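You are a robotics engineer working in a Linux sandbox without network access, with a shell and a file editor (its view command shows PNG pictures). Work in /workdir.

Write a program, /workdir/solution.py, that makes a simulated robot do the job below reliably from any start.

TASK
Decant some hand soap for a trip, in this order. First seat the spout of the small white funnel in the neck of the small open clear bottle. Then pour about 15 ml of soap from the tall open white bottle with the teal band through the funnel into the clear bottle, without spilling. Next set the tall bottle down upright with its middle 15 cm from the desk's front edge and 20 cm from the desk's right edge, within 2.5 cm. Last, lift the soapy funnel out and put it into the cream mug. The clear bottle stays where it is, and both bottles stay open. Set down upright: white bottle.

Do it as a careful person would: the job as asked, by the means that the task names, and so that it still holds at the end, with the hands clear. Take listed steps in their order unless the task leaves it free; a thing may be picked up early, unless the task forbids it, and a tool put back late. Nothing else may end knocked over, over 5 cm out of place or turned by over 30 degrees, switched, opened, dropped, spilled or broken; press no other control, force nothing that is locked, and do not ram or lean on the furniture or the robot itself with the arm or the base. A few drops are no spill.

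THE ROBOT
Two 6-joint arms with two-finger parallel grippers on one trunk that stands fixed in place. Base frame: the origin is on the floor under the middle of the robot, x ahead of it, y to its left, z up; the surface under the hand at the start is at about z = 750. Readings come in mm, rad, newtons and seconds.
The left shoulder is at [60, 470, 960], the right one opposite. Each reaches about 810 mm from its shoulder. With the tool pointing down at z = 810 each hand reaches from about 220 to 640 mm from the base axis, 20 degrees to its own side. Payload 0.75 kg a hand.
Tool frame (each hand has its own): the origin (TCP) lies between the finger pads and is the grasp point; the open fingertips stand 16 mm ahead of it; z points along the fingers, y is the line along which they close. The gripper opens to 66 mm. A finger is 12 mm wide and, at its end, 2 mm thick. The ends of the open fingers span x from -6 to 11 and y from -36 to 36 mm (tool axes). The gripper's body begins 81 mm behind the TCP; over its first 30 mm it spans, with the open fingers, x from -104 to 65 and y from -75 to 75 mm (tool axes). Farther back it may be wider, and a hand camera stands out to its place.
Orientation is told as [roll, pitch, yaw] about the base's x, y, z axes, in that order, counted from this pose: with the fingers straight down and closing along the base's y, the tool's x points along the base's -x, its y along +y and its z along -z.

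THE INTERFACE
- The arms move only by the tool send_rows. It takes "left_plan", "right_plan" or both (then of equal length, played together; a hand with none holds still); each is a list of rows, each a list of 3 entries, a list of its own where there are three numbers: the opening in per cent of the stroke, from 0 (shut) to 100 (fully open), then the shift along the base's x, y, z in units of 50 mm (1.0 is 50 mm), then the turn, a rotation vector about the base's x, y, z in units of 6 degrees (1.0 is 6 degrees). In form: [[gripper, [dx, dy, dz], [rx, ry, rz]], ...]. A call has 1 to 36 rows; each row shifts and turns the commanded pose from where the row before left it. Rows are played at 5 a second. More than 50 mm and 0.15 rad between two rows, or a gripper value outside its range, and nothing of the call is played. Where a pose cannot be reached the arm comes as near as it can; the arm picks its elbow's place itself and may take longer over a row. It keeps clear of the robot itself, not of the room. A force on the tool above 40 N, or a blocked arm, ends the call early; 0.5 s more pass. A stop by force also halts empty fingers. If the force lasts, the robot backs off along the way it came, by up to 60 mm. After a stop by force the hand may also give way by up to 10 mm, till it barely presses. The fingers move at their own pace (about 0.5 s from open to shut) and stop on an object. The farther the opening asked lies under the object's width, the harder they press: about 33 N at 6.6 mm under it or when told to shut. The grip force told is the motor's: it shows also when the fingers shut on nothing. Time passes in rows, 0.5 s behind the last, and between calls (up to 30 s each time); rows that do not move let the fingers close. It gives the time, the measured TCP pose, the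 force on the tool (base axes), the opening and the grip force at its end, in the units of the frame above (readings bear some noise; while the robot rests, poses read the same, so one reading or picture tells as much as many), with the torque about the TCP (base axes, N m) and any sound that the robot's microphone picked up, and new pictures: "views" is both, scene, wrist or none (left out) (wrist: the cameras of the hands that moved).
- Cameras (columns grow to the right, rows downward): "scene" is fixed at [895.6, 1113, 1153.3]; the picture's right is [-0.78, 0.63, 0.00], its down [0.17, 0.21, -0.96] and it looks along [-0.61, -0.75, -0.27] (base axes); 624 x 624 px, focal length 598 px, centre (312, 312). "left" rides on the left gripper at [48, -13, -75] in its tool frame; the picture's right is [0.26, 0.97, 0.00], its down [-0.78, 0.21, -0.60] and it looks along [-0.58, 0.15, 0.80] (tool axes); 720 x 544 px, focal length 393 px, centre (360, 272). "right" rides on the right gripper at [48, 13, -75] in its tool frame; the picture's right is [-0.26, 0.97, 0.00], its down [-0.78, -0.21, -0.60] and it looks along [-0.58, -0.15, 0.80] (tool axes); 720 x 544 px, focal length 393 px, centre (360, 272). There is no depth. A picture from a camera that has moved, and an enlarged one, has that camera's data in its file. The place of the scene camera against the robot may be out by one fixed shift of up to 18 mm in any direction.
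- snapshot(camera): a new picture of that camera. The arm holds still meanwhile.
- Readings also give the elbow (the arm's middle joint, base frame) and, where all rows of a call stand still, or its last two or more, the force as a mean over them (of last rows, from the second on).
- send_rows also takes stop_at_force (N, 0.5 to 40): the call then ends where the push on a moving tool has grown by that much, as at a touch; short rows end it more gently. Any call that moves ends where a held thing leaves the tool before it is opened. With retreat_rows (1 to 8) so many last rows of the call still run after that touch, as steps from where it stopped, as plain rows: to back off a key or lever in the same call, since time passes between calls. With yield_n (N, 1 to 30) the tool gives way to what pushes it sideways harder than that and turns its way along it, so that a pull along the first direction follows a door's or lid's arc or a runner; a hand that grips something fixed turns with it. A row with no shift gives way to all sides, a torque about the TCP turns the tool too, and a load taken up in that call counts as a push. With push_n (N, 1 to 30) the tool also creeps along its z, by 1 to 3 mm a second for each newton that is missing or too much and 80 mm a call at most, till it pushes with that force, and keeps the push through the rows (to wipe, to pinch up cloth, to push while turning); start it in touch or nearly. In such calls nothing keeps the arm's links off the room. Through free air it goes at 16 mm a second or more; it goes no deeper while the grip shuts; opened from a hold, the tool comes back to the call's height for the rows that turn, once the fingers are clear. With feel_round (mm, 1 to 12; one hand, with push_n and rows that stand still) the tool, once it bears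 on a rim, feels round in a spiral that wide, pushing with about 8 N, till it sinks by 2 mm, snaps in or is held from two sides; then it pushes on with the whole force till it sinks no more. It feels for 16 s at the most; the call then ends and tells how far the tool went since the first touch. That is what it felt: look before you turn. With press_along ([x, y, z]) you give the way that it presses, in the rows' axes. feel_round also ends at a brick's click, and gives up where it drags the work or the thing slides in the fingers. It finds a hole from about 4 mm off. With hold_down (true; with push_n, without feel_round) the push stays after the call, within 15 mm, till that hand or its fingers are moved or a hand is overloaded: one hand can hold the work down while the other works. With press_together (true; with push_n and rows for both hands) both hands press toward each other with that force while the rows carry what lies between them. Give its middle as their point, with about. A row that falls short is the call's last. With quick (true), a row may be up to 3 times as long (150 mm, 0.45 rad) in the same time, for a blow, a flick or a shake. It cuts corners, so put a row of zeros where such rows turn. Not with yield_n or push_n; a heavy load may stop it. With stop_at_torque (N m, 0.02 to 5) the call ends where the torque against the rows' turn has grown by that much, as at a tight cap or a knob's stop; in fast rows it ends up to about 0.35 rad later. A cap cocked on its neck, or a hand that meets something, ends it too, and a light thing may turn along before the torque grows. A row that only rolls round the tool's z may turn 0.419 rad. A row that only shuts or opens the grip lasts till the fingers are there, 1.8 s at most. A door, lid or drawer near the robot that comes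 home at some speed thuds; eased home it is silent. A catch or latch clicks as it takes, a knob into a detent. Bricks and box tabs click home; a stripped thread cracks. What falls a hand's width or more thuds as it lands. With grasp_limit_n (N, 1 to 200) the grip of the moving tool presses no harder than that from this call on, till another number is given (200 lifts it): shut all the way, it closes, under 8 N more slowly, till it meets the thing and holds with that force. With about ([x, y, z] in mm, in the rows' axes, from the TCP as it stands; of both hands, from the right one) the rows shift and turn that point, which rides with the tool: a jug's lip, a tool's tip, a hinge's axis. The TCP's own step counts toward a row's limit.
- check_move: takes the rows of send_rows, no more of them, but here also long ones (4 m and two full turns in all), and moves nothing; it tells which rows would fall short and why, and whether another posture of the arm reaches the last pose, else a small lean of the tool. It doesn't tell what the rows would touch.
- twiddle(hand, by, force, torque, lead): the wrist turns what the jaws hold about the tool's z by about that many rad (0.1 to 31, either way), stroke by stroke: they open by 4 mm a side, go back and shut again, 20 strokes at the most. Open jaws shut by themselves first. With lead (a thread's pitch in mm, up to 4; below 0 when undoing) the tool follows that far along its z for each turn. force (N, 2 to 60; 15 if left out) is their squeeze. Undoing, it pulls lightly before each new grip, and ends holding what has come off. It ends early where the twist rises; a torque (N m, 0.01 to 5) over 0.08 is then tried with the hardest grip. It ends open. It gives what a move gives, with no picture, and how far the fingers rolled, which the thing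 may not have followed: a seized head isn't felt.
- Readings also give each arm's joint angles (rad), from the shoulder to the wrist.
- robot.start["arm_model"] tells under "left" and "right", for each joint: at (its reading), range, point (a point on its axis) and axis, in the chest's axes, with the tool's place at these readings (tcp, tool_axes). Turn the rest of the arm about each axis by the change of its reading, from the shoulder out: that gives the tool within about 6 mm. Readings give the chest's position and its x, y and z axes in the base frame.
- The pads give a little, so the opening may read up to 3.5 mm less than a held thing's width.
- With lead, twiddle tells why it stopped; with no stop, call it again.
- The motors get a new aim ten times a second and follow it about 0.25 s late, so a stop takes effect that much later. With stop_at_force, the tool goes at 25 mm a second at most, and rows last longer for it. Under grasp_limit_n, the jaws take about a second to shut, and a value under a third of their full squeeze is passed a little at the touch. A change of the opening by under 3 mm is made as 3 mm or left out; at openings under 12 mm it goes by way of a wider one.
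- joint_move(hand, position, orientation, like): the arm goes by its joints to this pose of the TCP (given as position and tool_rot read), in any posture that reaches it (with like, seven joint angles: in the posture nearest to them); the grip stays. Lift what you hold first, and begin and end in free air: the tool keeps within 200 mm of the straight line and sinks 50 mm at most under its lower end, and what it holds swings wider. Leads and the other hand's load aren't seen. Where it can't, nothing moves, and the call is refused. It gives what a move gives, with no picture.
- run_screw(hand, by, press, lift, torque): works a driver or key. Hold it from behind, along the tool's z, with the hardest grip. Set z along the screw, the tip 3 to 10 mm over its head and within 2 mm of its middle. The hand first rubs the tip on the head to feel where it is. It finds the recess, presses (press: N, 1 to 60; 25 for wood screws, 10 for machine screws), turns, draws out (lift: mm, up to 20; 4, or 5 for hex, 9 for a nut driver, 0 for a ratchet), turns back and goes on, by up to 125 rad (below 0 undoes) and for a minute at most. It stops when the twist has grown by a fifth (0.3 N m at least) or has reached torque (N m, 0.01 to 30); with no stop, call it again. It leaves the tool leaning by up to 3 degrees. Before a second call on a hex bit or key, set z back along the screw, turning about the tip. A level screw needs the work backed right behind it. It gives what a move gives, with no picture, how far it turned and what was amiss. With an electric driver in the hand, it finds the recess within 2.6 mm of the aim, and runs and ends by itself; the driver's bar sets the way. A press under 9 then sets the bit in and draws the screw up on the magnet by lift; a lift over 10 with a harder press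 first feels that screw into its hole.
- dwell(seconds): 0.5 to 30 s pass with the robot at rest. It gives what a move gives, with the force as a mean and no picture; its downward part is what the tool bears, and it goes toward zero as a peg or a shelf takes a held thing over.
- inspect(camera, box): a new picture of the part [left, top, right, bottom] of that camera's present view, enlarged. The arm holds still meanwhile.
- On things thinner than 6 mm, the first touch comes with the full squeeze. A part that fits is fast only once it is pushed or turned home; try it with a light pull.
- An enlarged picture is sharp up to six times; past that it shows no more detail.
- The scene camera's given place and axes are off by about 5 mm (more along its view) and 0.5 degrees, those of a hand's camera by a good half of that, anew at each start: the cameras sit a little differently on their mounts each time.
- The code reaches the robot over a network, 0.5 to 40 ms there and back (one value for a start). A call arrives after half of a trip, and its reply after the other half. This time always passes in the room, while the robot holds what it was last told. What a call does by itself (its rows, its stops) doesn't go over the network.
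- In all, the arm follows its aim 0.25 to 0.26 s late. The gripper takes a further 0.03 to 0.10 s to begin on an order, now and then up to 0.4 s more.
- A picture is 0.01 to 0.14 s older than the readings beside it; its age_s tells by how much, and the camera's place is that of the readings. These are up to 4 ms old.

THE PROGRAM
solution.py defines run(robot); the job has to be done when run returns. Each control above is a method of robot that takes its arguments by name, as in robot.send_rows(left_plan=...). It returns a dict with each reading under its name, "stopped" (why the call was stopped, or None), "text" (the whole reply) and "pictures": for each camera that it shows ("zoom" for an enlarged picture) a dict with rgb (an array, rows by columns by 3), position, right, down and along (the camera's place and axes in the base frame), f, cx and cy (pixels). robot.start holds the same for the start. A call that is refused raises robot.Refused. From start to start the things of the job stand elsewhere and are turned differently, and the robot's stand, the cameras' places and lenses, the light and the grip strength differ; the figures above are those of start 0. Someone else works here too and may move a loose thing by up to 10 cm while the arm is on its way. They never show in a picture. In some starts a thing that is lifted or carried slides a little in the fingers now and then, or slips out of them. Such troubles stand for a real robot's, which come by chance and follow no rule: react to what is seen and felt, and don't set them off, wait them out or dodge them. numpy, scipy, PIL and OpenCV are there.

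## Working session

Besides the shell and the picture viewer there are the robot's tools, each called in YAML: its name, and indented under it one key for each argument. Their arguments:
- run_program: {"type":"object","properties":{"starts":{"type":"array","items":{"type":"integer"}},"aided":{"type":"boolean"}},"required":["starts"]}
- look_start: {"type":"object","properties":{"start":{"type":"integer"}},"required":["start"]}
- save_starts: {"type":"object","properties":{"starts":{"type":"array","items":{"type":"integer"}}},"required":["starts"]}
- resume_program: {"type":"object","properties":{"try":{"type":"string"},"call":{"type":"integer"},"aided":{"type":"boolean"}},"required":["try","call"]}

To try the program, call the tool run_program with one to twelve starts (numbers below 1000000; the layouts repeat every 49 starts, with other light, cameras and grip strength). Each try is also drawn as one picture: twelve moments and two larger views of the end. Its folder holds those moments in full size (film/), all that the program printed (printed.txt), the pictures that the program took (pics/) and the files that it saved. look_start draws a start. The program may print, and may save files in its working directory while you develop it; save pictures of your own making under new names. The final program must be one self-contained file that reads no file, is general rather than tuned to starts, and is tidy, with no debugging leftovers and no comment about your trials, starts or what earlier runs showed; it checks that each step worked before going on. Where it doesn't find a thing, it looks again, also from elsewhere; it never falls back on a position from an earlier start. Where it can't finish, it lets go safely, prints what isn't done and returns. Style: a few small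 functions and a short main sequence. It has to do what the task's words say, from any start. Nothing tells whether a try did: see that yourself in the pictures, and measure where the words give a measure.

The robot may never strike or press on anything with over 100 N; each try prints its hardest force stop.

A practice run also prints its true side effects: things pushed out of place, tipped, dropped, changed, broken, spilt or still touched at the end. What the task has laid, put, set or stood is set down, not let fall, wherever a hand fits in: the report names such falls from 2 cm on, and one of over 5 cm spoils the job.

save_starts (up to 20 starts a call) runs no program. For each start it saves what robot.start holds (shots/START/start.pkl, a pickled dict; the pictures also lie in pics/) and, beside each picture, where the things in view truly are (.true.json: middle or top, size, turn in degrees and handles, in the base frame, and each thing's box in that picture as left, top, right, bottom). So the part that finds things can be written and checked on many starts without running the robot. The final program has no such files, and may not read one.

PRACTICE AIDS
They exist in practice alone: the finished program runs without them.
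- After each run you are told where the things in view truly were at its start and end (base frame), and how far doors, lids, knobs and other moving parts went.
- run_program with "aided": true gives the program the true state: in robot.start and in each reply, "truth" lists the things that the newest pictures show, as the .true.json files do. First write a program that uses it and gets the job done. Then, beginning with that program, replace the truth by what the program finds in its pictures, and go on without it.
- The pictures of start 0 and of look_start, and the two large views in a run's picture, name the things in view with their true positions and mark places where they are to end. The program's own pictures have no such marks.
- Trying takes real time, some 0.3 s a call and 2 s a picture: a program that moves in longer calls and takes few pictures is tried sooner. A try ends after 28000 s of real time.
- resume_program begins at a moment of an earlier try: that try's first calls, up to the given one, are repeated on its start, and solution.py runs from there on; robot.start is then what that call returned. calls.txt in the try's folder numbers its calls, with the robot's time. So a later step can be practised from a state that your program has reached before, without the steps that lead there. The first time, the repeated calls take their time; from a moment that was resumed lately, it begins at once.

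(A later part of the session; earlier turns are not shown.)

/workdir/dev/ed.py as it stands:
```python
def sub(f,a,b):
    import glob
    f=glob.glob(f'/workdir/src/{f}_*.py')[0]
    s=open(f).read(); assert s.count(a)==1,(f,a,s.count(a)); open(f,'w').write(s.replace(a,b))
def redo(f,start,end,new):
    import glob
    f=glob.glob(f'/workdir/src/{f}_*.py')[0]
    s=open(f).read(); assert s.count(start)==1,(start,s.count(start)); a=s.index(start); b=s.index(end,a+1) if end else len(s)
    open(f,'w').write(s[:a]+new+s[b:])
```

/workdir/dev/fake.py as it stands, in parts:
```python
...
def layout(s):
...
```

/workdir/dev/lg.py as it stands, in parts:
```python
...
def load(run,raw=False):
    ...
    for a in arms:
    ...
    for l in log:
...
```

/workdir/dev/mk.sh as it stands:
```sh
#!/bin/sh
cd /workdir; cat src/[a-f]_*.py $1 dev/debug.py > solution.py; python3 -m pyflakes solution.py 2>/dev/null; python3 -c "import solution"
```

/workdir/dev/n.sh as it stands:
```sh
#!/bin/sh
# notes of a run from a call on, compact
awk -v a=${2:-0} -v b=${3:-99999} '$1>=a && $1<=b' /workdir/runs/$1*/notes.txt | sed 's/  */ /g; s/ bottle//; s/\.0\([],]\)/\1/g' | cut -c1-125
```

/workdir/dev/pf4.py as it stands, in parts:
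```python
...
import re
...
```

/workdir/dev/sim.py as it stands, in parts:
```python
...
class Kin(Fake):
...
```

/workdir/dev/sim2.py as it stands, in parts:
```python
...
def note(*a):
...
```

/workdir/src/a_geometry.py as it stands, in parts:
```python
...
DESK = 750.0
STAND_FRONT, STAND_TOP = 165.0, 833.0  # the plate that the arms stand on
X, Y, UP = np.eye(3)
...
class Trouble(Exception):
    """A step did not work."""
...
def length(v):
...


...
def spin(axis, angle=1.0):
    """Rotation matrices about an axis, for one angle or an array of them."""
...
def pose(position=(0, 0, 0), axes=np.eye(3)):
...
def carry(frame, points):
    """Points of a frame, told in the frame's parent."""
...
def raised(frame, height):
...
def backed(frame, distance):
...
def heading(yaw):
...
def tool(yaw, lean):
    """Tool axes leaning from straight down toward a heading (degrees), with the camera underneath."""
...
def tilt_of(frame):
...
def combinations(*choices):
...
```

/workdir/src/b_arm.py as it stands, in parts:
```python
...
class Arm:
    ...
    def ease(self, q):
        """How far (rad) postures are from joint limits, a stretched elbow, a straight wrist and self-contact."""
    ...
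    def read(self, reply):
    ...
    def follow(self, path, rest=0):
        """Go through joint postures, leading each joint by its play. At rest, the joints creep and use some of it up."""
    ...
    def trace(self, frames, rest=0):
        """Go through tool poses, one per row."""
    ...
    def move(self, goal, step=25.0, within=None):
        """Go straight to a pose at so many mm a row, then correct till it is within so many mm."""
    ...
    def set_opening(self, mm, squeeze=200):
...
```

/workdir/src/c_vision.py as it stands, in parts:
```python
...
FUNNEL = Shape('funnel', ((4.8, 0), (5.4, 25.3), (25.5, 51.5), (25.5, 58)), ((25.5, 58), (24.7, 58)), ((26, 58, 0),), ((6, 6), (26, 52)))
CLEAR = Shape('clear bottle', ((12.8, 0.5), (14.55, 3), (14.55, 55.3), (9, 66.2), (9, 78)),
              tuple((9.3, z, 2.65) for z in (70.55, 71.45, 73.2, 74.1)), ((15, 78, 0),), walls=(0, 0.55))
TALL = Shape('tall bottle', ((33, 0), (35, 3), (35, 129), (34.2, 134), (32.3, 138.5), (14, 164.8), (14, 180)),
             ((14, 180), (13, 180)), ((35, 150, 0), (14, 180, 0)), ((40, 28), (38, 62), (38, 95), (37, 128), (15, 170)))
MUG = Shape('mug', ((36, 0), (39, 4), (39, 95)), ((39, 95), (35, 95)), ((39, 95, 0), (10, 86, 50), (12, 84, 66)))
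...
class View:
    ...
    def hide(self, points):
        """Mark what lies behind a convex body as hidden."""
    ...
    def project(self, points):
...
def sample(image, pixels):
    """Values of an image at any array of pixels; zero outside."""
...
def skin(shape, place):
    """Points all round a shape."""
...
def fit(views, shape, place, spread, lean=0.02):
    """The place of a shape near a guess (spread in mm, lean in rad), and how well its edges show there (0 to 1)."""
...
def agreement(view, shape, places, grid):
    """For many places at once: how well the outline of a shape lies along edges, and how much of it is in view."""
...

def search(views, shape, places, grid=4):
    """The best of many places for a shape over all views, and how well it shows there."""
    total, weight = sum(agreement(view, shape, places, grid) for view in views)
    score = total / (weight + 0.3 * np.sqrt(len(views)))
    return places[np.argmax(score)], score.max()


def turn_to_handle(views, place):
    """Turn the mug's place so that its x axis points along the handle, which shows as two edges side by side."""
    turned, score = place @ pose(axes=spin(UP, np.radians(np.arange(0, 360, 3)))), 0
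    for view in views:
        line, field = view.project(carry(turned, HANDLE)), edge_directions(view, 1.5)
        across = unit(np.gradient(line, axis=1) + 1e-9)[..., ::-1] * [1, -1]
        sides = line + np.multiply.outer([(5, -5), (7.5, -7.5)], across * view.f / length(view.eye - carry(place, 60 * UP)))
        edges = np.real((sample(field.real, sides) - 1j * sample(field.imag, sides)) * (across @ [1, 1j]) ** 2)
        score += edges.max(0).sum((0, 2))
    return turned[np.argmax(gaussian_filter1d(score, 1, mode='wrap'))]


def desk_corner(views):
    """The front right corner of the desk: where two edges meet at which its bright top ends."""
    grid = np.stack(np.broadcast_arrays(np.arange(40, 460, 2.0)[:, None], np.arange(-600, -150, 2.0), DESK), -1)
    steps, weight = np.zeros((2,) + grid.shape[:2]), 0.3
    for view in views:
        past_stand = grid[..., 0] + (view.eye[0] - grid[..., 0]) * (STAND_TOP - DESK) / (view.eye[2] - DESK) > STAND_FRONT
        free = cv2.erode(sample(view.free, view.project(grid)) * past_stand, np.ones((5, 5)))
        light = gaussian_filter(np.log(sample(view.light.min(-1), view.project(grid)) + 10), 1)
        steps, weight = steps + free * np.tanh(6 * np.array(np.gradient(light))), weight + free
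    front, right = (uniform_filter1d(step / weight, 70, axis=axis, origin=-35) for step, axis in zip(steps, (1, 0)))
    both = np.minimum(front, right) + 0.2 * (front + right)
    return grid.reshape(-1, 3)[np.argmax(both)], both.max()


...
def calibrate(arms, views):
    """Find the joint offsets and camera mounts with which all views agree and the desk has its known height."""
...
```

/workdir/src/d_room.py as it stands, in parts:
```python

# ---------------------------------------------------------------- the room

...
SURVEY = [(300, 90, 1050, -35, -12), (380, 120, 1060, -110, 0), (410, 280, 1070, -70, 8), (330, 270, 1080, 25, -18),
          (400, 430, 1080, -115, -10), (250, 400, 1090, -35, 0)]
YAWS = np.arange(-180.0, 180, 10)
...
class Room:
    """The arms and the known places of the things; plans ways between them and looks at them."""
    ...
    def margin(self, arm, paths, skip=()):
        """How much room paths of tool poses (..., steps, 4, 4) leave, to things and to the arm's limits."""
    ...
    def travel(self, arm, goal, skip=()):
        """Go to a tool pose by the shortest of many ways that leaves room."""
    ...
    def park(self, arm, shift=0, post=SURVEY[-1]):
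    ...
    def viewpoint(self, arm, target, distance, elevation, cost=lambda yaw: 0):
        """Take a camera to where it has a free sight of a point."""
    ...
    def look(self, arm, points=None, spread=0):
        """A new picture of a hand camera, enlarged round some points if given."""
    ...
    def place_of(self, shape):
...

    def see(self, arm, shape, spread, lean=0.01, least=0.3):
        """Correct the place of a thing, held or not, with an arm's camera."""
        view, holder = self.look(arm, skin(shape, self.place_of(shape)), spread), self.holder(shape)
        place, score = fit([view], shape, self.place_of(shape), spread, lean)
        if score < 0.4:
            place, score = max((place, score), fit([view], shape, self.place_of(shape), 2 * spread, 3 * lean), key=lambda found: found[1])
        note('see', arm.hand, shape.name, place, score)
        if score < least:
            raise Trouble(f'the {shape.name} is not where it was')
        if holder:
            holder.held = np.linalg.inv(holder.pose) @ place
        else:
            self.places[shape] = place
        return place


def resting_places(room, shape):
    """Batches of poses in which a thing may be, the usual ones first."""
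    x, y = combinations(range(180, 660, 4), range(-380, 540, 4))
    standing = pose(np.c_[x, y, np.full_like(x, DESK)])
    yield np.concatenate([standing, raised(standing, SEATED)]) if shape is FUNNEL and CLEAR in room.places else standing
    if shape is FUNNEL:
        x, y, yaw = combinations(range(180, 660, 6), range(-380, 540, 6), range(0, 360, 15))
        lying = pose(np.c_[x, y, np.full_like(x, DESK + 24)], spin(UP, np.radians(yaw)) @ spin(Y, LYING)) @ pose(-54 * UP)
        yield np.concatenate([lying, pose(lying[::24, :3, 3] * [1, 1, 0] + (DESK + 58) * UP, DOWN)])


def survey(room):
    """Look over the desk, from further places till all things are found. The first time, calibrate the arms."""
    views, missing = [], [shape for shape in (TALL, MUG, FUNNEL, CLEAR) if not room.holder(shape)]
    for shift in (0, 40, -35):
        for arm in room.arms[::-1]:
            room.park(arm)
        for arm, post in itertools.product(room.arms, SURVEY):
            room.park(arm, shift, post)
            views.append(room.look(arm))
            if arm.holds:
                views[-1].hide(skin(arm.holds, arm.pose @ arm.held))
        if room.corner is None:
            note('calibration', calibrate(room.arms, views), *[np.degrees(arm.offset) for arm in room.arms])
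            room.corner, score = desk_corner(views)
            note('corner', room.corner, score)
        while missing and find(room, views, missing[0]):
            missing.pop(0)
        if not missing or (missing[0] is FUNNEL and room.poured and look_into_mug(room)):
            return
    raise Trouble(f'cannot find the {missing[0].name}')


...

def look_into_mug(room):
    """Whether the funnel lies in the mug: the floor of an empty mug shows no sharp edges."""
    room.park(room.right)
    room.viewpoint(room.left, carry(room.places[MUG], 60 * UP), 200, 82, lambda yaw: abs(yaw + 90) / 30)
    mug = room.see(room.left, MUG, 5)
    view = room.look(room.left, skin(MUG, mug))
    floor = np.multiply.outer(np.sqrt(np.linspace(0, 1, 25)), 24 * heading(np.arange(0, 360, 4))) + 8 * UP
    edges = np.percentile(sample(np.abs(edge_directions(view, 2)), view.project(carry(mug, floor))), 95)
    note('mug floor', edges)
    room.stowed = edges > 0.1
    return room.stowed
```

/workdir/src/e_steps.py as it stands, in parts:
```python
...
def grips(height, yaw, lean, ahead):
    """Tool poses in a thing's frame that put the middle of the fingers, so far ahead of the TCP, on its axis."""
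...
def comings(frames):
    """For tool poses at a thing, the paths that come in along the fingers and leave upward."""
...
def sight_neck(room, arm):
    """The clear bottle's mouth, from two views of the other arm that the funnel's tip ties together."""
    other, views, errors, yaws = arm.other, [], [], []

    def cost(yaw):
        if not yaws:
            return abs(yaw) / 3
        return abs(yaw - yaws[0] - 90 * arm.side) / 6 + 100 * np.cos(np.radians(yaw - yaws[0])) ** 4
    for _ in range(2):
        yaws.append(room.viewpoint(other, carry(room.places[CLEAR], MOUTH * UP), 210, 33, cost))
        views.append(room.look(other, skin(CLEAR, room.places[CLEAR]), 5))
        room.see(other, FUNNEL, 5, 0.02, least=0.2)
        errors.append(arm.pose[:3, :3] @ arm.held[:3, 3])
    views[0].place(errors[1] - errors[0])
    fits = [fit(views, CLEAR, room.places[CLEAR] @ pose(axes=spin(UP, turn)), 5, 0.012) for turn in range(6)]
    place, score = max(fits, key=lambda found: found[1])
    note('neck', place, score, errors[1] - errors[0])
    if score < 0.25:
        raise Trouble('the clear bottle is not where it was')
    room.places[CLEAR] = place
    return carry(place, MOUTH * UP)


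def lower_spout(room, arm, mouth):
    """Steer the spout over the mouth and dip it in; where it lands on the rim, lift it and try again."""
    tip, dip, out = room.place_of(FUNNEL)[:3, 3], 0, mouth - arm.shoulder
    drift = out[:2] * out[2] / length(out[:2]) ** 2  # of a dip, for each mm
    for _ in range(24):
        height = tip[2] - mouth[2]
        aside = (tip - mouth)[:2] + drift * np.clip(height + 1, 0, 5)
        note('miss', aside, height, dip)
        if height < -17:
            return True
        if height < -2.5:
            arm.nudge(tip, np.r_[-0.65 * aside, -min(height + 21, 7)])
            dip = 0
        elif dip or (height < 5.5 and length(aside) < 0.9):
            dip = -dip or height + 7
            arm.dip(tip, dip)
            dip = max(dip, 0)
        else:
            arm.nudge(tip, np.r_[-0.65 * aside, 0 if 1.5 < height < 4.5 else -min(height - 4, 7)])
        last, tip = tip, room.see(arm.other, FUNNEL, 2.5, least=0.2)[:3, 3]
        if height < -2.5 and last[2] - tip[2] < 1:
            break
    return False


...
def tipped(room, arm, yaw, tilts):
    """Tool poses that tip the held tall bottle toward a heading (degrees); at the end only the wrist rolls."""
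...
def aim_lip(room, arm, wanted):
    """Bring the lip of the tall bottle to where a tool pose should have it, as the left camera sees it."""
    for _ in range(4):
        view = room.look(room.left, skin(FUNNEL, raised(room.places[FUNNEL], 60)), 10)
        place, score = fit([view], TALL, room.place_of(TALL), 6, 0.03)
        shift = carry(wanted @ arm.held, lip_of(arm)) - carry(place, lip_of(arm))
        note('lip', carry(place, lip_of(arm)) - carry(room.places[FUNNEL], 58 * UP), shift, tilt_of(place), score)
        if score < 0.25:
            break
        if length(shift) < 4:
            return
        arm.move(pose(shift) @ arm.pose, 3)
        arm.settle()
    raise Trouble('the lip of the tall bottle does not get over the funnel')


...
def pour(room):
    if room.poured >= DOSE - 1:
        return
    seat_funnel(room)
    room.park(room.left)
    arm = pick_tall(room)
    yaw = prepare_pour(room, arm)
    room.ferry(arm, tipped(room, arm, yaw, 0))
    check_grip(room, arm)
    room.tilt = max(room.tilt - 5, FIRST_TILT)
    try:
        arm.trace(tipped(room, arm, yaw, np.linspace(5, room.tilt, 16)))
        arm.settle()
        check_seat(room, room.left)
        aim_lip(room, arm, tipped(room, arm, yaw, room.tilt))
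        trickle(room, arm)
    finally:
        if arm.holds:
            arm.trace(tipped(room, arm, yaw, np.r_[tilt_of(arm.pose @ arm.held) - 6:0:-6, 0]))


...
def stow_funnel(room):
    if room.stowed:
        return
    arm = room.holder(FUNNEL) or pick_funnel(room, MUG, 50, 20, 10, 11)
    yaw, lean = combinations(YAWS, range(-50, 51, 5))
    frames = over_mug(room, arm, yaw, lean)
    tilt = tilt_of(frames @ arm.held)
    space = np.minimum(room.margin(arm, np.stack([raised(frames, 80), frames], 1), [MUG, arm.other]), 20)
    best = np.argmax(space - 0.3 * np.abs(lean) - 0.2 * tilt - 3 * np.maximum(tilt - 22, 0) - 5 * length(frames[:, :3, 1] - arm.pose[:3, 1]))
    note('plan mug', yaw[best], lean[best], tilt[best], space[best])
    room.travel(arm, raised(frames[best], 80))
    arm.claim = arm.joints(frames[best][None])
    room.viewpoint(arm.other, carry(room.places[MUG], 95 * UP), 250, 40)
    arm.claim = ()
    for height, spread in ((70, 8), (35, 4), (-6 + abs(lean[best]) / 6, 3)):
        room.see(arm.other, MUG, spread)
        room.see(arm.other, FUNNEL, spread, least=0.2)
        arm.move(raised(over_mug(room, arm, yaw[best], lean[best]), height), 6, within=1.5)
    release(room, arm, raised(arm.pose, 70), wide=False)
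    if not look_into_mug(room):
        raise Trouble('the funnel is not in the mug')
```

```bash
cd /workdir; cat dev/dump.txt; PYTHONPATH=$PYTHONPATH:dev python3 - <<'EOF'
from ed import *
redo('c','def search(views','def turn_to_handle','''def search(views, shape, places, grid=4, count=1):
    """The best of many places for a shape over all views, far from each other, each with how well it shows there."""
    total, weight = sum(agreement(view, shape, places, grid) for view in views)
    score, middles = total / (weight + 0.3 * np.sqrt(len(views))), carry(places, UP * shape.profile[-1][1] / 2)
    for _ in range(count):
        best = np.argmax(score)
        yield places[best], score[best]
        score[length(middles - middles[best]) < 40] = 0


def best_of(found):
    return max(found, key=lambda pair: pair[1])


def locate(views, shape, guess, spread, lean):
    """Fit a shape near a guess; if its edges show poorly there, search farther round."""
    near, steps = fit(views, shape, guess, spread, lean), np.linspace(-1, 1, 21) * (2 * spread + 10)
    if near[1] > 0.42:
        return near
    far = search(views, shape, pose(np.transpose(combinations(steps, steps, steps))) @ guess, steps[11])
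    return best_of([near, fit(views, shape, next(far)[0], 3, 2 * lean), fit(views, shape, guess, 2 * spread, 3 * lean)])


''')
redo('c','def desk_corner','# ------','''def desk_edge(views, axis, across, along):
    """Where the bright top of the desk begins, going along the x or y axis (0 or 1), and how sharply (0 to 1)."""
    grid = np.multiply.outer(across, (X, Y)[axis])[:, None] + np.multiply.outer(along, (Y, X)[axis]) + DESK * UP
    steps, weight = 0, 0.3
    for view in views:
        free = cv2.erode(sample(view.free, view.project(grid)), np.ones((5, 5)))
        light = gaussian_filter(np.log(sample(view.light.min(-1), view.project(grid)) + 10), 1)
        steps, weight = steps + free * np.tanh(6 * np.gradient(light, axis=0)), weight + free
    score = gaussian_filter1d(np.mean(steps / weight, 1), 1)
    return across[np.argmax(score)], score.max()


''')
redo('d','    def see(self','def resting_places','''    def see(self, arm, shape, spread, lean=0.01, least=0.3):
        """Correct the place of a thing, held or not, with an arm's camera."""
        guess, holder = self.place_of(shape), self.holder(shape)
        place, score = locate([self.look(arm, skin(shape, guess), spread)], shape, guess, spread, lean)
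        note('see', arm.hand, shape.name, place, score)
        if score < least:
            raise Trouble(f'the {shape.name} is not where it was')
        if holder:
            holder.held = np.linalg.inv(holder.pose) @ place
        else:
            self.places[shape] = place
        return place


''')
redo('d','def survey','def look_into_mug','''def confirm(room, shape, place):
    """Whether a thing is at a place, by an enlarged look from above."""
    arms = [arm for arm in room.arms if not arm.holds]
    arm, room.places[shape] = min(arms, key=lambda arm: length(arm.shoulder - place[:3, 3])), place
    try:
        room.viewpoint(arm, carry(place, UP * shape.profile[-1][1] / 2), 330, 55)
        room.see(arm, shape, 6, 0.01 if tilt_of(place) < 1 else 0.1, least=0.36)
    except Trouble:
        del room.places[shape]
    room.park(arm)
    return shape in room.places


def find(room, views, shape):
    """Search views for a thing and note its place; look again at doubtful ones. A funnel in the air marks the clear bottle."""
    if shape is CLEAR and FUNNEL in room.places and room.places[FUNNEL][2, 3] > DESK + 30 and tilt_of(room.places[FUNNEL]) < 14:
        room.places[CLEAR] = pose(np.r_[room.places[FUNNEL][:2, 3], DESK])
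        return True
    found = []
    for places in resting_places(room, shape):
        found = sorted([*found, *search(views, shape, places, count=3)], key=lambda pair: -pair[1])
        note('search', shape.name, *found[0], found[1][1])
        if found[0][1] > 0.28:
            room.places[shape] = found[0][0]
            return True
    return any(confirm(room, shape, place) for place, score in found[:4] if score > 0.1)


def find_corner(room, views, shift):
    """Note the desk's front right corner. The front edge is taken beside the robot's stand, which may hide it elsewhere."""
    room.park(room.left, shift, BESIDE_STAND)
    front, sharp = desk_edge([room.look(room.left)], 0, np.arange(60, 340, 2.0), np.arange(660, 860, 2.0))
    room.park(room.left)
    right, sharp_too = desk_edge(views, 1, np.arange(-600, -200, 2.0), front + np.arange(60, 240, 2.0))
    note('corner', front, right, sharp, sharp_too)
    if min(sharp, sharp_too) > 0.3:
        room.corner = np.array([front, right, DESK])


def overlook(room, shift):
    """Views of the desk from all posts of the free hands."""
    for arm in room.arms[::-1]:
        room.park(arm)
    for arm, post in itertools.product([arm for arm in room.arms if not arm.holds], SURVEY):
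        room.park(arm, shift, post)
        yield room.look(arm)


def survey(room):
    """Look over the desk, from further places till all things are found. The first time, calibrate the arms."""
    views, missing = [], [shape for shape in (TALL, MUG, FUNNEL, CLEAR) if not room.holder(shape)]
    for shift in (0, 40, -35):
        views += overlook(room, shift)
        if not room.left.offset.any():
            note('calibration', calibrate(room.arms, views), *[np.degrees(arm.offset) for arm in room.arms])
        if room.corner is None:
            find_corner(room, views, shift)
        while missing and find(room, views, missing[0]):
            shape = missing.pop(0)
            for view in views if shape in (TALL, MUG) else ():
                view.hide(skin(shape, room.places[shape]))
            if shape is MUG:
                room.places[MUG] = turn_to_handle(views, room.places[MUG])
        if room.corner is not None and (not missing or (missing[0] is FUNNEL and room.poured and look_into_mug(room))):
            return
    raise Trouble('cannot find the ' + (missing[0].name if missing else "desk's corner"))


''')
sub('d',"YAWS = ","BESIDE_STAND = (300, 620, 1080, 112, 0)\nYAWS = ")
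sub('d',"edges > 0.1","edges > 0.42")
sub('e',"room.see(other, FUNNEL, 5, 0.02, least=0.2)","room.see(other, FUNNEL, 7, 0.02)")
sub('e',"room.see(arm.other, FUNNEL, 2.5, least=0.2)","room.see(arm.other, FUNNEL, 2.5)")
sub('e',"room.see(arm.other, FUNNEL, spread, least=0.2)","room.see(arm.other, FUNNEL, spread)")
sub('e',"""    fits = [fit(views, CLEAR, room.places[CLEAR] @ pose(axes=spin(UP, turn)), 5, 0.012) for turn in range(6)]
    place, score = max(fits, key=lambda found: found[1])
""","""    place = locate(views, CLEAR, room.places[CLEAR], 7, 0.012)[0]
    place, score = best_of(fit(views, CLEAR, place @ pose(axes=spin(UP, turn)), 3, 0.012) for turn in range(6))
""")
sub('e',"""    if score < 0.25:
        raise Trouble('the clear""","""    if score < 0.3:
        raise Trouble('the clear""")
sub('e',"skin(CLEAR, room.places[CLEAR]), 5))","skin(CLEAR, room.places[CLEAR]), 7))")
sub('e',"place, score = fit([view], TALL, room.place_of(TALL), 6, 0.03)","place, score = locate([view], TALL, room.place_of(TALL), 6, 0.03)")
sub('e',"arm.trace(tipped(room, arm, yaw, np.linspace(5, room.tilt, 16)))","arm.trace(pose(12 * (UP - heading(yaw))) @ tipped(room, arm, yaw, np.linspace(5, room.tilt, 16)))")
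sub('e',"""            arm.trace(tipped(room, arm, yaw, np.r_[tilt_of(arm.pose @ arm.held) - 6:0:-6, 0]))""","""            back = tipped(room, arm, yaw, np.r_[tilt_of(arm.pose @ arm.held):0:-6, 0])
            arm.trace(pose(arm.pose[:3, 3] - back[0, :3, 3]) @ back)""")
sub('e',"    for _ in range(4):\n        view = room.look(room.left","    for _ in range(6):\n        view = room.look(room.left")
EOF
cat > dev/x7.py <<'EOF'
exec(open('/workdir/dev/pf4.py').read().split("if __name__")[0])
s,arms,V=load('044_start5'); by={v.call:v for v in V}
e=[]
for c,g in ((97,[443,3.5,844]),(101,[443,3.5,844])):
    Q,sc=locate([by[c]],FUNNEL,pose(g),7,.02); e.append(Q[:3,3]); print(Q[:3,3],sc)
by[96].place(e[1]-e[0]); W=[by[96],by[100]]
place,sc=locate(W,CLEAR,pose([444,0,750]),7,.012); print(place[:3,3],sc)
place, score = best_of(fit(W, CLEAR, place @ pose(axes=spin(UP, turn)), 3, 0.012) for turn in range(6)); print(place[:3,3],score,place[:3,3]-e[1])
for run in '026_start12 027_start20 039_start3 044_start0 044_start5 044_start21 044_start35'.split():
    s,arms,V=load(run); c=layout(s)['corner']; print(run,c[:2],desk_edge(V[:12],1,np.arange(-600,-200,2.),c[0]+np.arange(60,240,2.)))
exec(open('src/d_room.py').read())
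s,arms,V=load('044_start5'); W=[v for v in V if 221<v.call<=250]
for v in W: v.hide(skin(TALL,pose([372,-144,750]))); v.hide(skin(MUG,pose([260,284,750])))
class R: places={}
for P in resting_places(R,FUNNEL):
    print([(carry(p,29*UP).round(),round(sc,2)) for p,sc in search(W,FUNNEL,P,count=5)])
ims=[]
for v in W:
    p=v.project(np.array([214,302,765.]))
    if sample(v.free*0+1,p[None])[0]>0: ims.append(cv2.resize(cv2.getRectSubPix(np.clip(v.light[...,::-1]*1.5,0,255).astype(np.uint8),(120,120),tuple(map(float,p))),(200,200)))
cv2.imwrite('dev/m.png',np.hstack(ims))
EOF
python3 dev/x7.py
```

```text
room.left.move(raised(room.left.pose,60))
        room.places[CLEAR]=pose(room.places[CLEAR][:3,3]*[1,1,0]+750*UP)
        yaw,lean=combinations(YAWS,(55,60,65)); ch=grips(47,yaw,lean,4)
        sps=[np.minimum(room.margin(a,comings(room.places[CLEAR]@ch),[CLEAR,a.other]),20)+a.side for a in room.arms]; k=1; arm=room.arms[k]; b=sps[k].argmax(); note('g',arm.hand,yaw[b],lean[b],sps[k][b])
        room.park(arm.other); room.travel(arm,comings(room.places[CLEAR]@ch[b])[0])
        for d in (70,35,0,0):
            with suppress(Trouble): room.see(arm,CLEAR,4,0.005,0.2)
            arm.move(backed(room.places[CLEAR]@ch[b],d),10,within=2)
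        arm.set_opening(0,15); note('op',arm.opening)
        arm.move(raised(arm.pose,160),10)
        arm.move(pose(arm.pose[:3,3],tool(yaw[b],88)),10)
        q=arm.q.copy(); s=-np.sign(q[5]) or 1; arm.follow(q+np.outer(np.linspace(0,1,25),np.eye(6)[5]*s*2.9))
        for i in range(2): room.robot.dwell(seconds=25)
        room.look(arm)
[440.1  20.4 848.1] 0.4175585221580672
[439.5  14.7 837.5] 0.6283517262292286
[434.8  15.9 742.6] 0.35915478085321484
[434.8  15.8 744.9] 0.36774694166218924 [ -4.7   1.2 -92.6]
026_start12 [ 190. -450.] (np.float64(-452.0), np.float32(0.7747408))
027_start20 [ 140. -400.] (np.float64(-402.0), np.float32(0.6771177))
039_start3 [ 190. -350.] (np.float64(-352.0), np.float32(0.7879887))
044_start0 [ 240. -400.] (np.float64(-404.0), np.float32(0.7849439))
044_start5 [ 140. -400.] (np.float64(-404.0), np.float32(0.60569))
044_start21 [ 240. -450.] (np.float64(-452.0), np.float32(0.81406224))
044_start35 [ 190. -350.] (np.float64(-350.0), np.float32(0.73435587))
[(array([288., 312., 779.]), np.float64(0.11)), (array([652., 536., 779.]), np.float64(0.09)), (array([508., 472., 779.]), np.float64(0.09)), (array([212., 328., 779.]), np.float64(0.09)), (array([432., 536., 779.]), np.float64(0.09))]
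[(array([385., -86., 765.]), np.float64(0.2)), (array([391.,  46., 765.]), np.float64(0.17)), (array([293.,  28., 765.]), np.float64(0.16)), (array([ 454., -290.,  779.]), np.float64(0.16)), (array([ 293., -134.,  765.]), np.float64(0.16))]
```

View /workdir/dev/m.png

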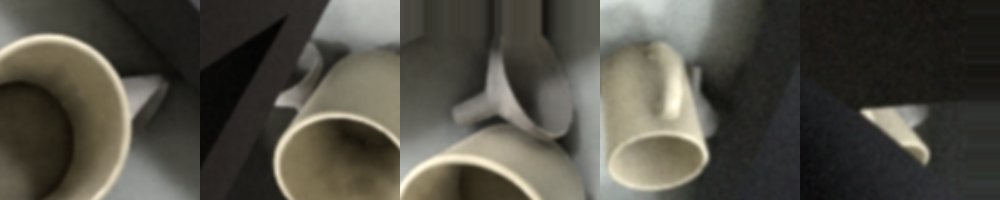

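```bash
cd /workdir; cat > dev/x8.py <<'EOF'
exec(open('/workdir/dev/lg.py').read())
xs=np.arange(140,200,1.); zs=np.arange(760,870,1.)
for run in ('044_start21','044_start0','026_start12'):
    s,arms,V=load(run); S=0
    g=np.stack(np.broadcast_arrays(xs[:,None,None],np.arange(-380,380,6.)[None,None],zs[None,:,None]),-1)
    for v in V:
        l=np.log(v.light.mean(-1)+8); e=np.minimum(np.hypot(*np.gradient(gaussian_filter(l,1))),.06)*cv2.erode(v.free,np.ones((9,9)))
        S=S+sample(e,v.project(g)).sum(-1)
    for lo,hi in((0,45),(50,110)):
        i,j=np.unravel_index(S[:,lo:hi].argmax(),S[:,lo:hi].shape); print(run,xs[i],zs[lo+j],end=' | ')
    print()
EOF
python3 dev/x8.py; cat > dev/x9.py <<'EOF'
exec(open('/workdir/dev/sim2.py').read().split("if __name__=='__main__':\n  for s")[0])
room=Room(Kin(0))
for a in room.arms[::-1]: room.park(a)
for sh in (0,40,-35):
    room.park(room.left,sh,BESIDE_STAND); v=room.look(room.left); print(room.left.ease(room.left.q),room.left.q,v.eye)
    print([sample(v.free,v.project(np.c_[np.full(100,x),np.arange(660,860,2.),np.full(100,750)])).mean() for x in (100,140,190,240,280)]); room.park(room.left)
EOF
python3 dev/x9.py
```

```text
044_start21 170.0 770.0 | 044_start21 199.0 818.0 | 
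044_start0 174.0 771.0 | 044_start0 199.0 815.0 | 
026_start12 176.0 770.0 | 026_start12 199.0 810.0 | 
0.5209398621559236 [-0.6 -0.3  1.8  0.   1.6  1.4] [ 330.4  579.9 1154.9]
[np.float32(1.0), np.float32(1.0), np.float32(1.0), np.float32(1.0), np.float32(1.0)]
0.5206665795419356 [-0.5 -0.1  1.7  0.   1.6  1.8] [ 382.3  592.7 1154.9]
[np.float32(1.0), np.float32(1.0), np.float32(1.0), np.float32(1.0), np.float32(1.0)]
0.5111165076762629 [-0.6 -0.3  1.9  0.   1.6  1. ] [ 281.9  572.6 1154.9]
[np.float32(1.0), np.float32(1.0), np.float32(1.0), np.float32(1.0), np.float32(1.0)]
```

```bash
cd /workdir; sed -i 's/STAND_FRONT, STAND_TOP = 165.0, 833.0/STAND_FRONT, STAND_TOP = 177.0, 832.0/' src/a_geometry.py; cat > dev/dumpend.py <<'EOF'
_withdraw=withdraw
def withdraw(room):
    _withdraw(room)
    if not room.stowed: return
    print('gauge %.1f'%room.poured)
    try:
        room.places[CLEAR]=pose(room.places[CLEAR][:3,3]*[1,1,0]+750*UP)
        yaw,lean=combinations(YAWS,(55,60,65)); ch=grips(47,yaw,lean,4)
        sps=[np.minimum(room.margin(a,comings(room.places[CLEAR]@ch),[CLEAR,a.other]),20) for a in room.arms]; k=int(sps[1].max()>=sps[0].max()-3); arm=room.arms[k]; b=sps[k].argmax(); note('g',arm.hand,yaw[b],lean[b],sps[k][b])
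        room.travel(arm,comings(room.places[CLEAR]@ch[b])[0])
        for d in (70,35,0,0):
            with suppress(Trouble): room.see(arm,CLEAR,4,0.005,0.25)
            arm.move(backed(room.places[CLEAR]@ch[b],d),10,within=2)
        arm.set_opening(0,15); note('op',arm.opening)
        arm.move(raised(arm.pose,160),10)
        arm.move(pose(arm.pose[:3,3],tool(yaw[b],88)),10)
        q=arm.q.copy(); s=-np.sign(q[5]) or 1; arm.follow(q+np.outer(np.linspace(0,1,25),np.eye(6)[5]*s*2.9))
        for i in range(2): room.robot.dwell(seconds=20)
        room.look(arm)
    except Trouble as e: print('dump',e)
EOF
sh dev/mk.sh dev/dumpend.py
```

```text
(no output)
```

run_program:
  starts: [5,8,15,39]
  aided: true

```text
start 5: the program ran to its end; ended at 639 s after 411 calls; force stops 0; side effects: travel tipped; spilled 15 ml or g; travel was pushed out of place; travel is still touched; something was spilt; picture: runs/045_start5/film.png
truly, at the start (base frame, mm): small funnel middle [352.0, 81.0, 779.0], turned 100.0 degrees; travel spray bottle middle [445.0, 4.0, 789.0], turned 113.0 degrees; soap refill bottle middle [372.0, -147.0, 840.0], turned 144.0 degrees; desk front top [270.0, 230.0, 750.0], turned -90.0 degrees; mug middle [261.0, 267.0, 797.0], turned -93.0 degrees; clear sprayer hood middle [570.0, -49.0, 836.0], turned -90.0 degrees; sprayer button middle [570.0, -49.0, 837.0], slid to -0.0 (shut 0.0, open 4.0); sprayer top middle [570.0, -50.0, 790.0], turned -90.0 degrees; refill cap middle [450.0, -280.0, 759.0], turned -90.0 degrees
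truly, at the end (base frame, mm): travel spray bottle middle [453.0, -1.0, 968.0], turned -126.0 degrees; soap refill bottle middle [290.0, -218.0, 840.0], turned 44.0 degrees; desk front top [270.0, 230.0, 750.0], turned -90.0 degrees; mug middle [260.0, 267.0, 797.0], turned -92.0 degrees; clear sprayer hood middle [570.0, -49.0, 836.0], turned -90.0 degrees; sprayer button middle [570.0, -49.0, 837.0], slid to -0.0 (shut 0.0, open 4.0); sprayer top middle [570.0, -50.0, 790.0], turned -90.0 degrees; pointed cap middle [676.0, -115.0, 841.0], turned -90.0 degrees; round cap middle [683.0, -150.0, 829.0], turned -82.0 degrees; saline bottle middle [676.0, -115.0, 787.0], turned -90.0 degrees; leather pouch middle [703.0, 48.0, 789.0]; cooling lotion bottle middle [683.0, -150.0, 788.0], turned -82.0 degrees; hand soap pump middle [676.0, -236.0, 937.0], slid to -0.0 (shut 0.0, open 13.0); refill cap middle [450.0, -280.0, 759.0], turned -90.0 degrees; hand soap bottle collar middle [684.0, -243.0, 836.0], turned -132.0 degrees; crumpled tissue middle [572.0, 269.0, 757.0], its own corners [[505.0, 282.0, 760.0], [558.0, 205.0, 758.0], [638.0, 249.0, 756.0], [603.0, 336.0, 755.0]], 74% lying open
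truly, parts that move: sprayer button slides from 0 (shut) to 4 (open) mm: -0 at the start, -0 to -0 on the way, -0 at the end; hand soap pump slides from 0 (shut) to 13 (open) mm: -0 at the start, -0 to -0 on the way, -0 at the end
set_down: the right arm cannot follow its path
gauge 15.1
done, 15 ml poured

start 8: the program ran to its end; ended at 624 s after 370 calls; force stops 0; side effects: travel tipped; spilled 16 ml or g; travel was pushed out of place; travel is still touched; something was spilt; picture: runs/045_start8/film.png
truly, at the start (base frame, mm): small funnel middle [425.0, 14.0, 779.0], turned 57.0 degrees; travel spray bottle middle [492.0, -100.0, 789.0], turned 86.0 degrees; soap refill bottle middle [389.0, -206.0, 840.0], turned -133.0 degrees; desk front top [320.0, 180.0, 750.0], turned -90.0 degrees; mug middle [398.0, 211.0, 797.0], turned 93.0 degrees; refill cap middle [500.0, -330.0, 759.0], turned -90.0 degrees; clear sprayer hood middle [620.0, -99.0, 836.0], turned -90.0 degrees; sprayer button middle [620.0, -99.0, 837.0], slid to -0.0 (shut 0.0, open 4.0); sprayer top middle [620.0, -100.0, 790.0], turned -90.0 degrees; hand soap pump middle [726.0, -286.0, 937.0], slid to -0.0 (shut 0.0, open 13.0); hand soap bottle collar middle [734.0, -293.0, 836.0], turned -132.0 degrees; pointed cap middle [726.0, -165.0, 841.0], turned -90.0 degrees; round cap middle [733.0, -200.0, 829.0], turned -82.0 degrees; hand soap bottle middle [734.0, -293.0, 828.0], turned -132.0 degrees; saline bottle middle [726.0, -165.0, 787.0], turned -90.0 degrees; cooling lotion bottle middle [733.0, -200.0, 788.0], turned -82.0 degrees
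truly, at the end (base frame, mm): travel spray bottle middle [496.0, -105.0, 965.0], turned -141.0 degrees; soap refill bottle middle [349.0, -250.0, 840.0], turned -138.0 degrees; desk front top [320.0, 180.0, 750.0], turned -90.0 degrees; mug middle [395.0, 209.0, 797.0], turned 93.0 degrees; clear sprayer hood middle [620.0, -99.0, 836.0], turned -90.0 degrees; sprayer button middle [620.0, -99.0, 837.0], slid to -0.0 (shut 0.0, open 4.0); sprayer top middle [620.0, -100.0, 790.0], turned -90.0 degrees; pointed cap middle [726.0, -165.0, 841.0], turned -90.0 degrees; round cap middle [733.0, -200.0, 829.0], turned -82.0 degrees; saline bottle middle [726.0, -165.0, 787.0], turned -90.0 degrees; hand soap pump middle [726.0, -286.0, 937.0], slid to -0.0 (shut 0.0, open 13.0); refill cap middle [500.0, -330.0, 759.0], turned -90.0 degrees; cooling lotion bottle middle [733.0, -200.0, 788.0], turned -82.0 degrees; hand soap bottle collar middle [734.0, -293.0, 836.0], turned -132.0 degrees; right desk drawer middle [390.0, -103.0, 649.0], slid to 0.0 (shut 0.0, open 350.0); leather pouch middle [753.0, -2.0, 789.0]
truly, parts that move: sprayer button slides from 0 (shut) to 4 (open) mm: -0 at the start, -0 to -0 on the way, -0 at the end; hand soap pump slides from 0 (shut) to 13 (open) mm: -0 at the start, -0 to -0 on the way, -0 at the end; left desk drawer slides from 0 (shut) to 350 (open) mm: 0 at the start, 0 to 0 on the way, 0 at the end; right desk drawer slides from 0 (shut) to 350 (open) mm: 0 at the start, 0 to 0 on the way, 0 at the end
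pour: the tall bottle has slid in the fingers
gauge 15.8
done, 16 ml poured

start 15: the program ran to its end; ended at 808 s after 458 calls; force stops 0; side effects: travel tipped; spilled 16 ml or g; travel was pushed out of place; travel is still touched; something was spilt; picture: runs/045_start15/film.png
truly, at the start (base frame, mm): small funnel middle [284.0, 8.0, 779.0], turned -128.0 degrees; travel spray bottle middle [437.0, -80.0, 789.0], turned 44.0 degrees; soap refill bottle middle [371.0, -204.0, 840.0], turned -107.0 degrees; desk front top [270.0, 180.0, 750.0], turned -90.0 degrees; mug middle [332.0, 143.0, 797.0], turned -167.0 degrees; clear sprayer hood middle [570.0, -99.0, 836.0], turned -90.0 degrees; sprayer button middle [570.0, -99.0, 837.0], slid to -0.0 (shut 0.0, open 4.0); sprayer top middle [570.0, -100.0, 790.0], turned -90.0 degrees; crumpled tissue middle [572.0, 219.0, 757.0], its own corners [[505.0, 232.0, 760.0], [558.0, 155.0, 758.0], [638.0, 199.0, 756.0], [603.0, 286.0, 755.0]], 74% lying open; pointed cap middle [676.0, -165.0, 841.0], turned -90.0 degrees; refill cap middle [450.0, -330.0, 759.0], turned -90.0 degrees; leather pouch middle [703.0, -2.0, 789.0]; hand soap pump middle [676.0, -286.0, 937.0], slid to -0.0 (shut 0.0, open 13.0)
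truly, at the end (base frame, mm): small funnel middle [347.0, 150.0, 785.0], turned 34.0 degrees; travel spray bottle middle [442.0, -86.0, 967.0], turned -111.0 degrees; soap refill bottle middle [288.0, -251.0, 840.0], turned -161.0 degrees; desk front top [270.0, 180.0, 750.0], turned -90.0 degrees; mug middle [330.0, 143.0, 797.0], turned -164.0 degrees; clear sprayer hood middle [570.0, -99.0, 836.0], turned -90.0 degrees; sprayer button middle [570.0, -99.0, 837.0], slid to -0.0 (shut 0.0, open 4.0); sprayer top middle [570.0, -100.0, 790.0], turned -90.0 degrees; pointed cap middle [676.0, -165.0, 841.0], turned -90.0 degrees; round cap middle [683.0, -200.0, 829.0], turned -82.0 degrees; saline bottle middle [676.0, -165.0, 787.0], turned -90.0 degrees; refill cap middle [450.0, -330.0, 759.0], turned -90.0 degrees; hand soap pump middle [676.0, -286.0, 937.0], slid to -0.0 (shut 0.0, open 13.0); cooling lotion bottle middle [683.0, -200.0, 788.0], turned -82.0 degrees; leather pouch middle [703.0, -2.0, 789.0]; hand soap bottle collar middle [684.0, -293.0, 836.0], turned -132.0 degrees
truly, parts that move: sprayer button slides from 0 (shut) to 4 (open) mm: -0 at the start, -0 to -0 on the way, -0 at the end; hand soap pump slides from 0 (shut) to 13 (open) mm: -0 at the start, -0 to -0 on the way, -0 at the end
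seat_funnel: the funnel is not where it was
seat_funnel: the funnel is not where it was
seat_funnel: the funnel is not where it was
seat_funnel: the funnel is not where it was
gauge 15.9
done, 16 ml poured

start 39: the program ran to its end; ended at 484 s after 300 calls; force stops 0; side effects: travel tipped; spilled 17 ml or g; travel was pushed out of place; travel is still touched; something was spilt; picture: runs/045_start39/film.png
truly, at the start (base frame, mm): small funnel middle [410.0, 102.0, 779.0], turned -143.0 degrees; travel spray bottle middle [505.0, 53.0, 789.0], turned 59.0 degrees; soap refill bottle middle [409.0, -81.0, 840.0], turned -79.0 degrees; desk front top [320.0, 280.0, 750.0], turned -90.0 degrees; mug middle [360.0, 420.0, 797.0], turned 16.0 degrees; refill cap middle [500.0, -230.0, 759.0], turned -90.0 degrees; clear sprayer hood middle [620.0, 1.0, 836.0], turned -90.0 degrees; sprayer button middle [620.0, 1.0, 837.0], slid to -0.0 (shut 0.0, open 4.0); sprayer top middle [620.0, 1.0, 790.0], turned -90.0 degrees
truly, at the end (base frame, mm): travel spray bottle middle [513.0, 56.0, 968.0], turned -21.0 degrees; soap refill bottle middle [345.0, -153.0, 840.0], turned -71.0 degrees; mug middle [360.0, 419.0, 797.0], turned 16.0 degrees; clear sprayer hood middle [620.0, 1.0, 836.0], turned -90.0 degrees; sprayer button middle [620.0, 1.0, 837.0], slid to -0.0 (shut 0.0, open 4.0); sprayer top middle [620.0, 1.0, 790.0], turned -90.0 degrees; pointed cap middle [727.0, -65.0, 841.0], turned -90.0 degrees; round cap middle [733.0, -99.0, 829.0], turned -82.0 degrees; leather pouch middle [753.0, 98.0, 789.0]; saline bottle middle [727.0, -65.0, 787.0], turned -90.0 degrees; cooling lotion bottle middle [733.0,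 -99.0, 788.0], turned -82.0 degrees; refill cap middle [500.0, -230.0, 759.0], turned -90.0 degrees; crumpled tissue middle [622.0, 319.0, 757.0], its own corners [[555.0, 332.0, 760.0], [608.0, 255.0, 758.0], [688.0, 299.0, 756.0], [653.0, 386.0, 755.0]], 74% lying open; USB plug middle [766.0, 246.0, 758.0], turned 82.0 degrees; USB lead middle [852.0, 217.0, 753.0]
truly, parts that move: sprayer button slides from 0 (shut) to 4 (open) mm: -0 at the start, -0 to -0 on the way, -0 at the end; right desk drawer slides from 0 (shut) to 350 (open) mm: 0 at the start, 0 to 0 on the way, 0 at the end; hand soap pump slides from 0 (shut) to 13 (open) mm: -0 at the start, -0 to -0 on the way, -0 at the end
gauge 15.9
done, 16 ml poured
```

```bash
cd /workdir; cat > dev/sum.sh <<'EOF'
#!/bin/sh
# one-screen summary of a run
sh /workdir/dev/n.sh $1 | grep -E "corner|calibration|dip|lip|neck|DONE|TROUBLE|plan|grip [lr]|tall grip|STOP|floor" | awk '{if($2=="dip") {if($5>0) printf "(%s %s) ",$4,$5} else printf "%s; ",$0}' | sed 's/\.00//g; s/  */ /g'; echo
sh /workdir/dev/n.sh $1 | grep " see " | awk '{k=$3" "$4; s=$NF+0; if(!(k in a)||s<a[k]) {a[k]=s; c[k]=$1}} END{for(k in a) printf "%s min %s @%s; ",k,a[k],c[k]; print ""}'
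echo misses: $(grep -c " miss " /workdir/runs/$1*/notes.txt)
EOF
for r in 5 8 15 39; do echo == $r; sh dev/sum.sh 045_start$r; done
```

```text
== 5
 30 calibration 2.74 [-1. 0. -0. 2.9 1.1 3.5] [-0.8 0. -0. 5.5 0.7 -3. ]; 33 corner 136 -402 0.65 0.64; 33 funnel grip left -90 45 25; 70 neck [431.8 16. 744.6] ax[ 1.6 -1. ] 0.38 [ -2.4 -3.2 -10.1]; 131 neck [431.4 17.4 743.2] ax[ 1.2 -0.8] 0.37 [-1.4 -2.7 -8.3]; 172 DONE seat_funnel; 173 tall grip 10 25; 190 plan pour 90 13.92; 201 lip [ 7.9 -28.2 48.7] [-7.5 30.3 -7.2] 64.46 0.57; 204 lip [ 1.2 0.9 40.3] [-0.7 1.2 1.2] 64.63 0.44; (80.87 6.25) (80.89 2.72) (81.24 3.94) (80.96 2.17) 254 DONE pour; 263 TROUBLE set_down the right arm cannot follow its path; 295 tall grip 15 20.86; 335 DONE set_down; 335 funnel grip left -50 30 25; 356 plan mug -50 10 19.28 20; 391 mug floor 0.84; 391 DONE stow_funnel; 
right clear min 0.4 @171; left clear min 0.41 @193; right mug min 0.4 @373; left funnel min 0.53 @42; right funnel min 0.35 @66; right tall min 0.41 @322; left mug min 0.49 @390; 
misses: 41
== 8
 30 calibration 15.32 [ 0.9 0. -0. -1.8 -0. 0.7] [ 0.3 0.1 0.1 -2.1 2. 0.4]; 33 corner 192 -454 0.64 0.74; 33 funnel grip left -20 60 22.35; 67 neck [ 487.2 -103.8 749.4] ax[0.4 0. ] 0.48 [ 1.1 -0.7 -0.4]; 98 DONE seat_funnel; 99 tall grip 10 25; 121 plan pour 90 16.55; 132 lip [ 3.6 -6.4 52.1] [ -3.1 9.1 -12.6] 64 0.57; 135 lip [ 0. 2.8 40. ] [ 0.4 -0.1 -0.5] 63.98 0.56; 144 TROUBLE pour the tall has slid in the fingers; 189 tall grip 10 25; 210 plan pour 90 20.15; 221 lip [ 2.8 -5. 53.9] [ -2.4 7.2 -12.4] 64.96 0.57; 224 lip [ 0.2 0.9 42.7] [ 0.3 1.3 -1.2] 64.99 0.55; (85.59 3.67) (85.60 2.85) (86.08 3.26) (86.42 3.53) (86.10 2.45) 283 DONE pour; 297 DONE set_down; 297 funnel grip left -40 65 25; 319 plan mug -60 45 20.06 20; 348 mug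 floor 0.56; 348 DONE stow_funnel; 
right clear min 0.42 @355; left clear min 0.41 @124; right mug min 0.4 @332; left funnel min 0.51 @39; right funnel min 0.31 @63; right tall min 0.37 @121; left mug min 0.5 @347; 
misses: 12
== 15
 30 calibration 1.18 [-0.5 -0.1 -0. 1.5 0.9 -1. ] [-0. -0. 0. 0.8 -0.7 2.4]; 33 corner 136 -448 0.66 0.63; 33 funnel grip right 100 40 25; 36 TROUBLE seat_funnel the funnel is not where it was; 67 funnel grip left 0 65 16.40; 104 TROUBLE seat_funnel the funnel is not where it was; 136 neck [437.5 -76.4 749.2] ax[-0. 0.2] 0.48 [ 5.2 1.4 -2.1]; 193 TROUBLE seat_funnel the funnel is not where it was; 222 TROUBLE seat_funnel the funnel is not where it was; 255 neck [436.8 -75.5 749.4] ax[-0.1 0.1] 0.47 [ 0.8 2. -1. ]; 280 DONE seat_funnel; 281 tall grip 10 25; 303 plan pour 90 22.71; 314 lip [ -2.3 -11.6 49.7] [ 2.7 13.7 -8. ] 63.84 0.58; 317 lip [-0.5 0.5 42.6] [ 0.9 1.7 -1. ] 63.94 0.61; (84.71 2.45) (85.15 4.21) (85.49 2.72) (86.02 2.99) (86.21 3.53) 376 DONE pour; 391 DONE set_down; 391 funnel grip right 80 30 24.54; 414 plan mug 60 40 10.90 19.02; 436 mug floor 0.66; 436 DONE stow_funnel; 
right clear min 0.45 @443; left clear min 0.47 @306; left funnel min 0.51 @422; right funnel min 0.17 @36; right tall min 0.46 @303; left mug min 0.42 @424; 
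misses: 33
== 39
 30 calibration 2.02 [ 0.7 -0.2 -0.2 -1.1 -1.4 2.2] [ 0.1 -0.2 -0.1 -0. 0.2 -2.4]; 33 corner 194 -352 0.66 0.77; 33 funnel grip left -80 45 25; 68 neck [503.2 55.1 749.3] ax[1.2 0.1] 0.45 [-0.1 2.3 -1.2]; 101 DONE seat_funnel; 102 tall grip 10 25; 129 plan pour 90 13.50; 140 lip [ 2.9 -15.9 55.8] [ -2.4 18.3 -14.5] 63.87 0.61; 143 lip [-0.3 0.8 36.9] [0.7 1.6 4.4] 64.09 0.40; 146 lip [-1. 0.9 35.6] [1.4 1.5 5.6] 64.72 0.38; 149 lip [-0.3 2.8 42.8] [ 0.7 -0.4 -1.6] 64.44 0.45; (84.42 1.63) (85.17 2.31) (85.45 2.58) (86.08 3.94) (86.35 3.12) (85.89 2.31) 211 DONE pour; 227 DONE set_down; 227 funnel grip left -70 30 25; 244 plan mug -40 10 19.04 20; 276 mug floor 0.59; 276 DONE stow_funnel; 
right clear min 0.45 @283; left clear min 0.47 @132; right mug min 0.43 @263; left funnel min 0.52 @50; right funnel min 0.43 @255; right tall min 0.48 @214; left mug min 0.51 @275; 
misses: 13
```

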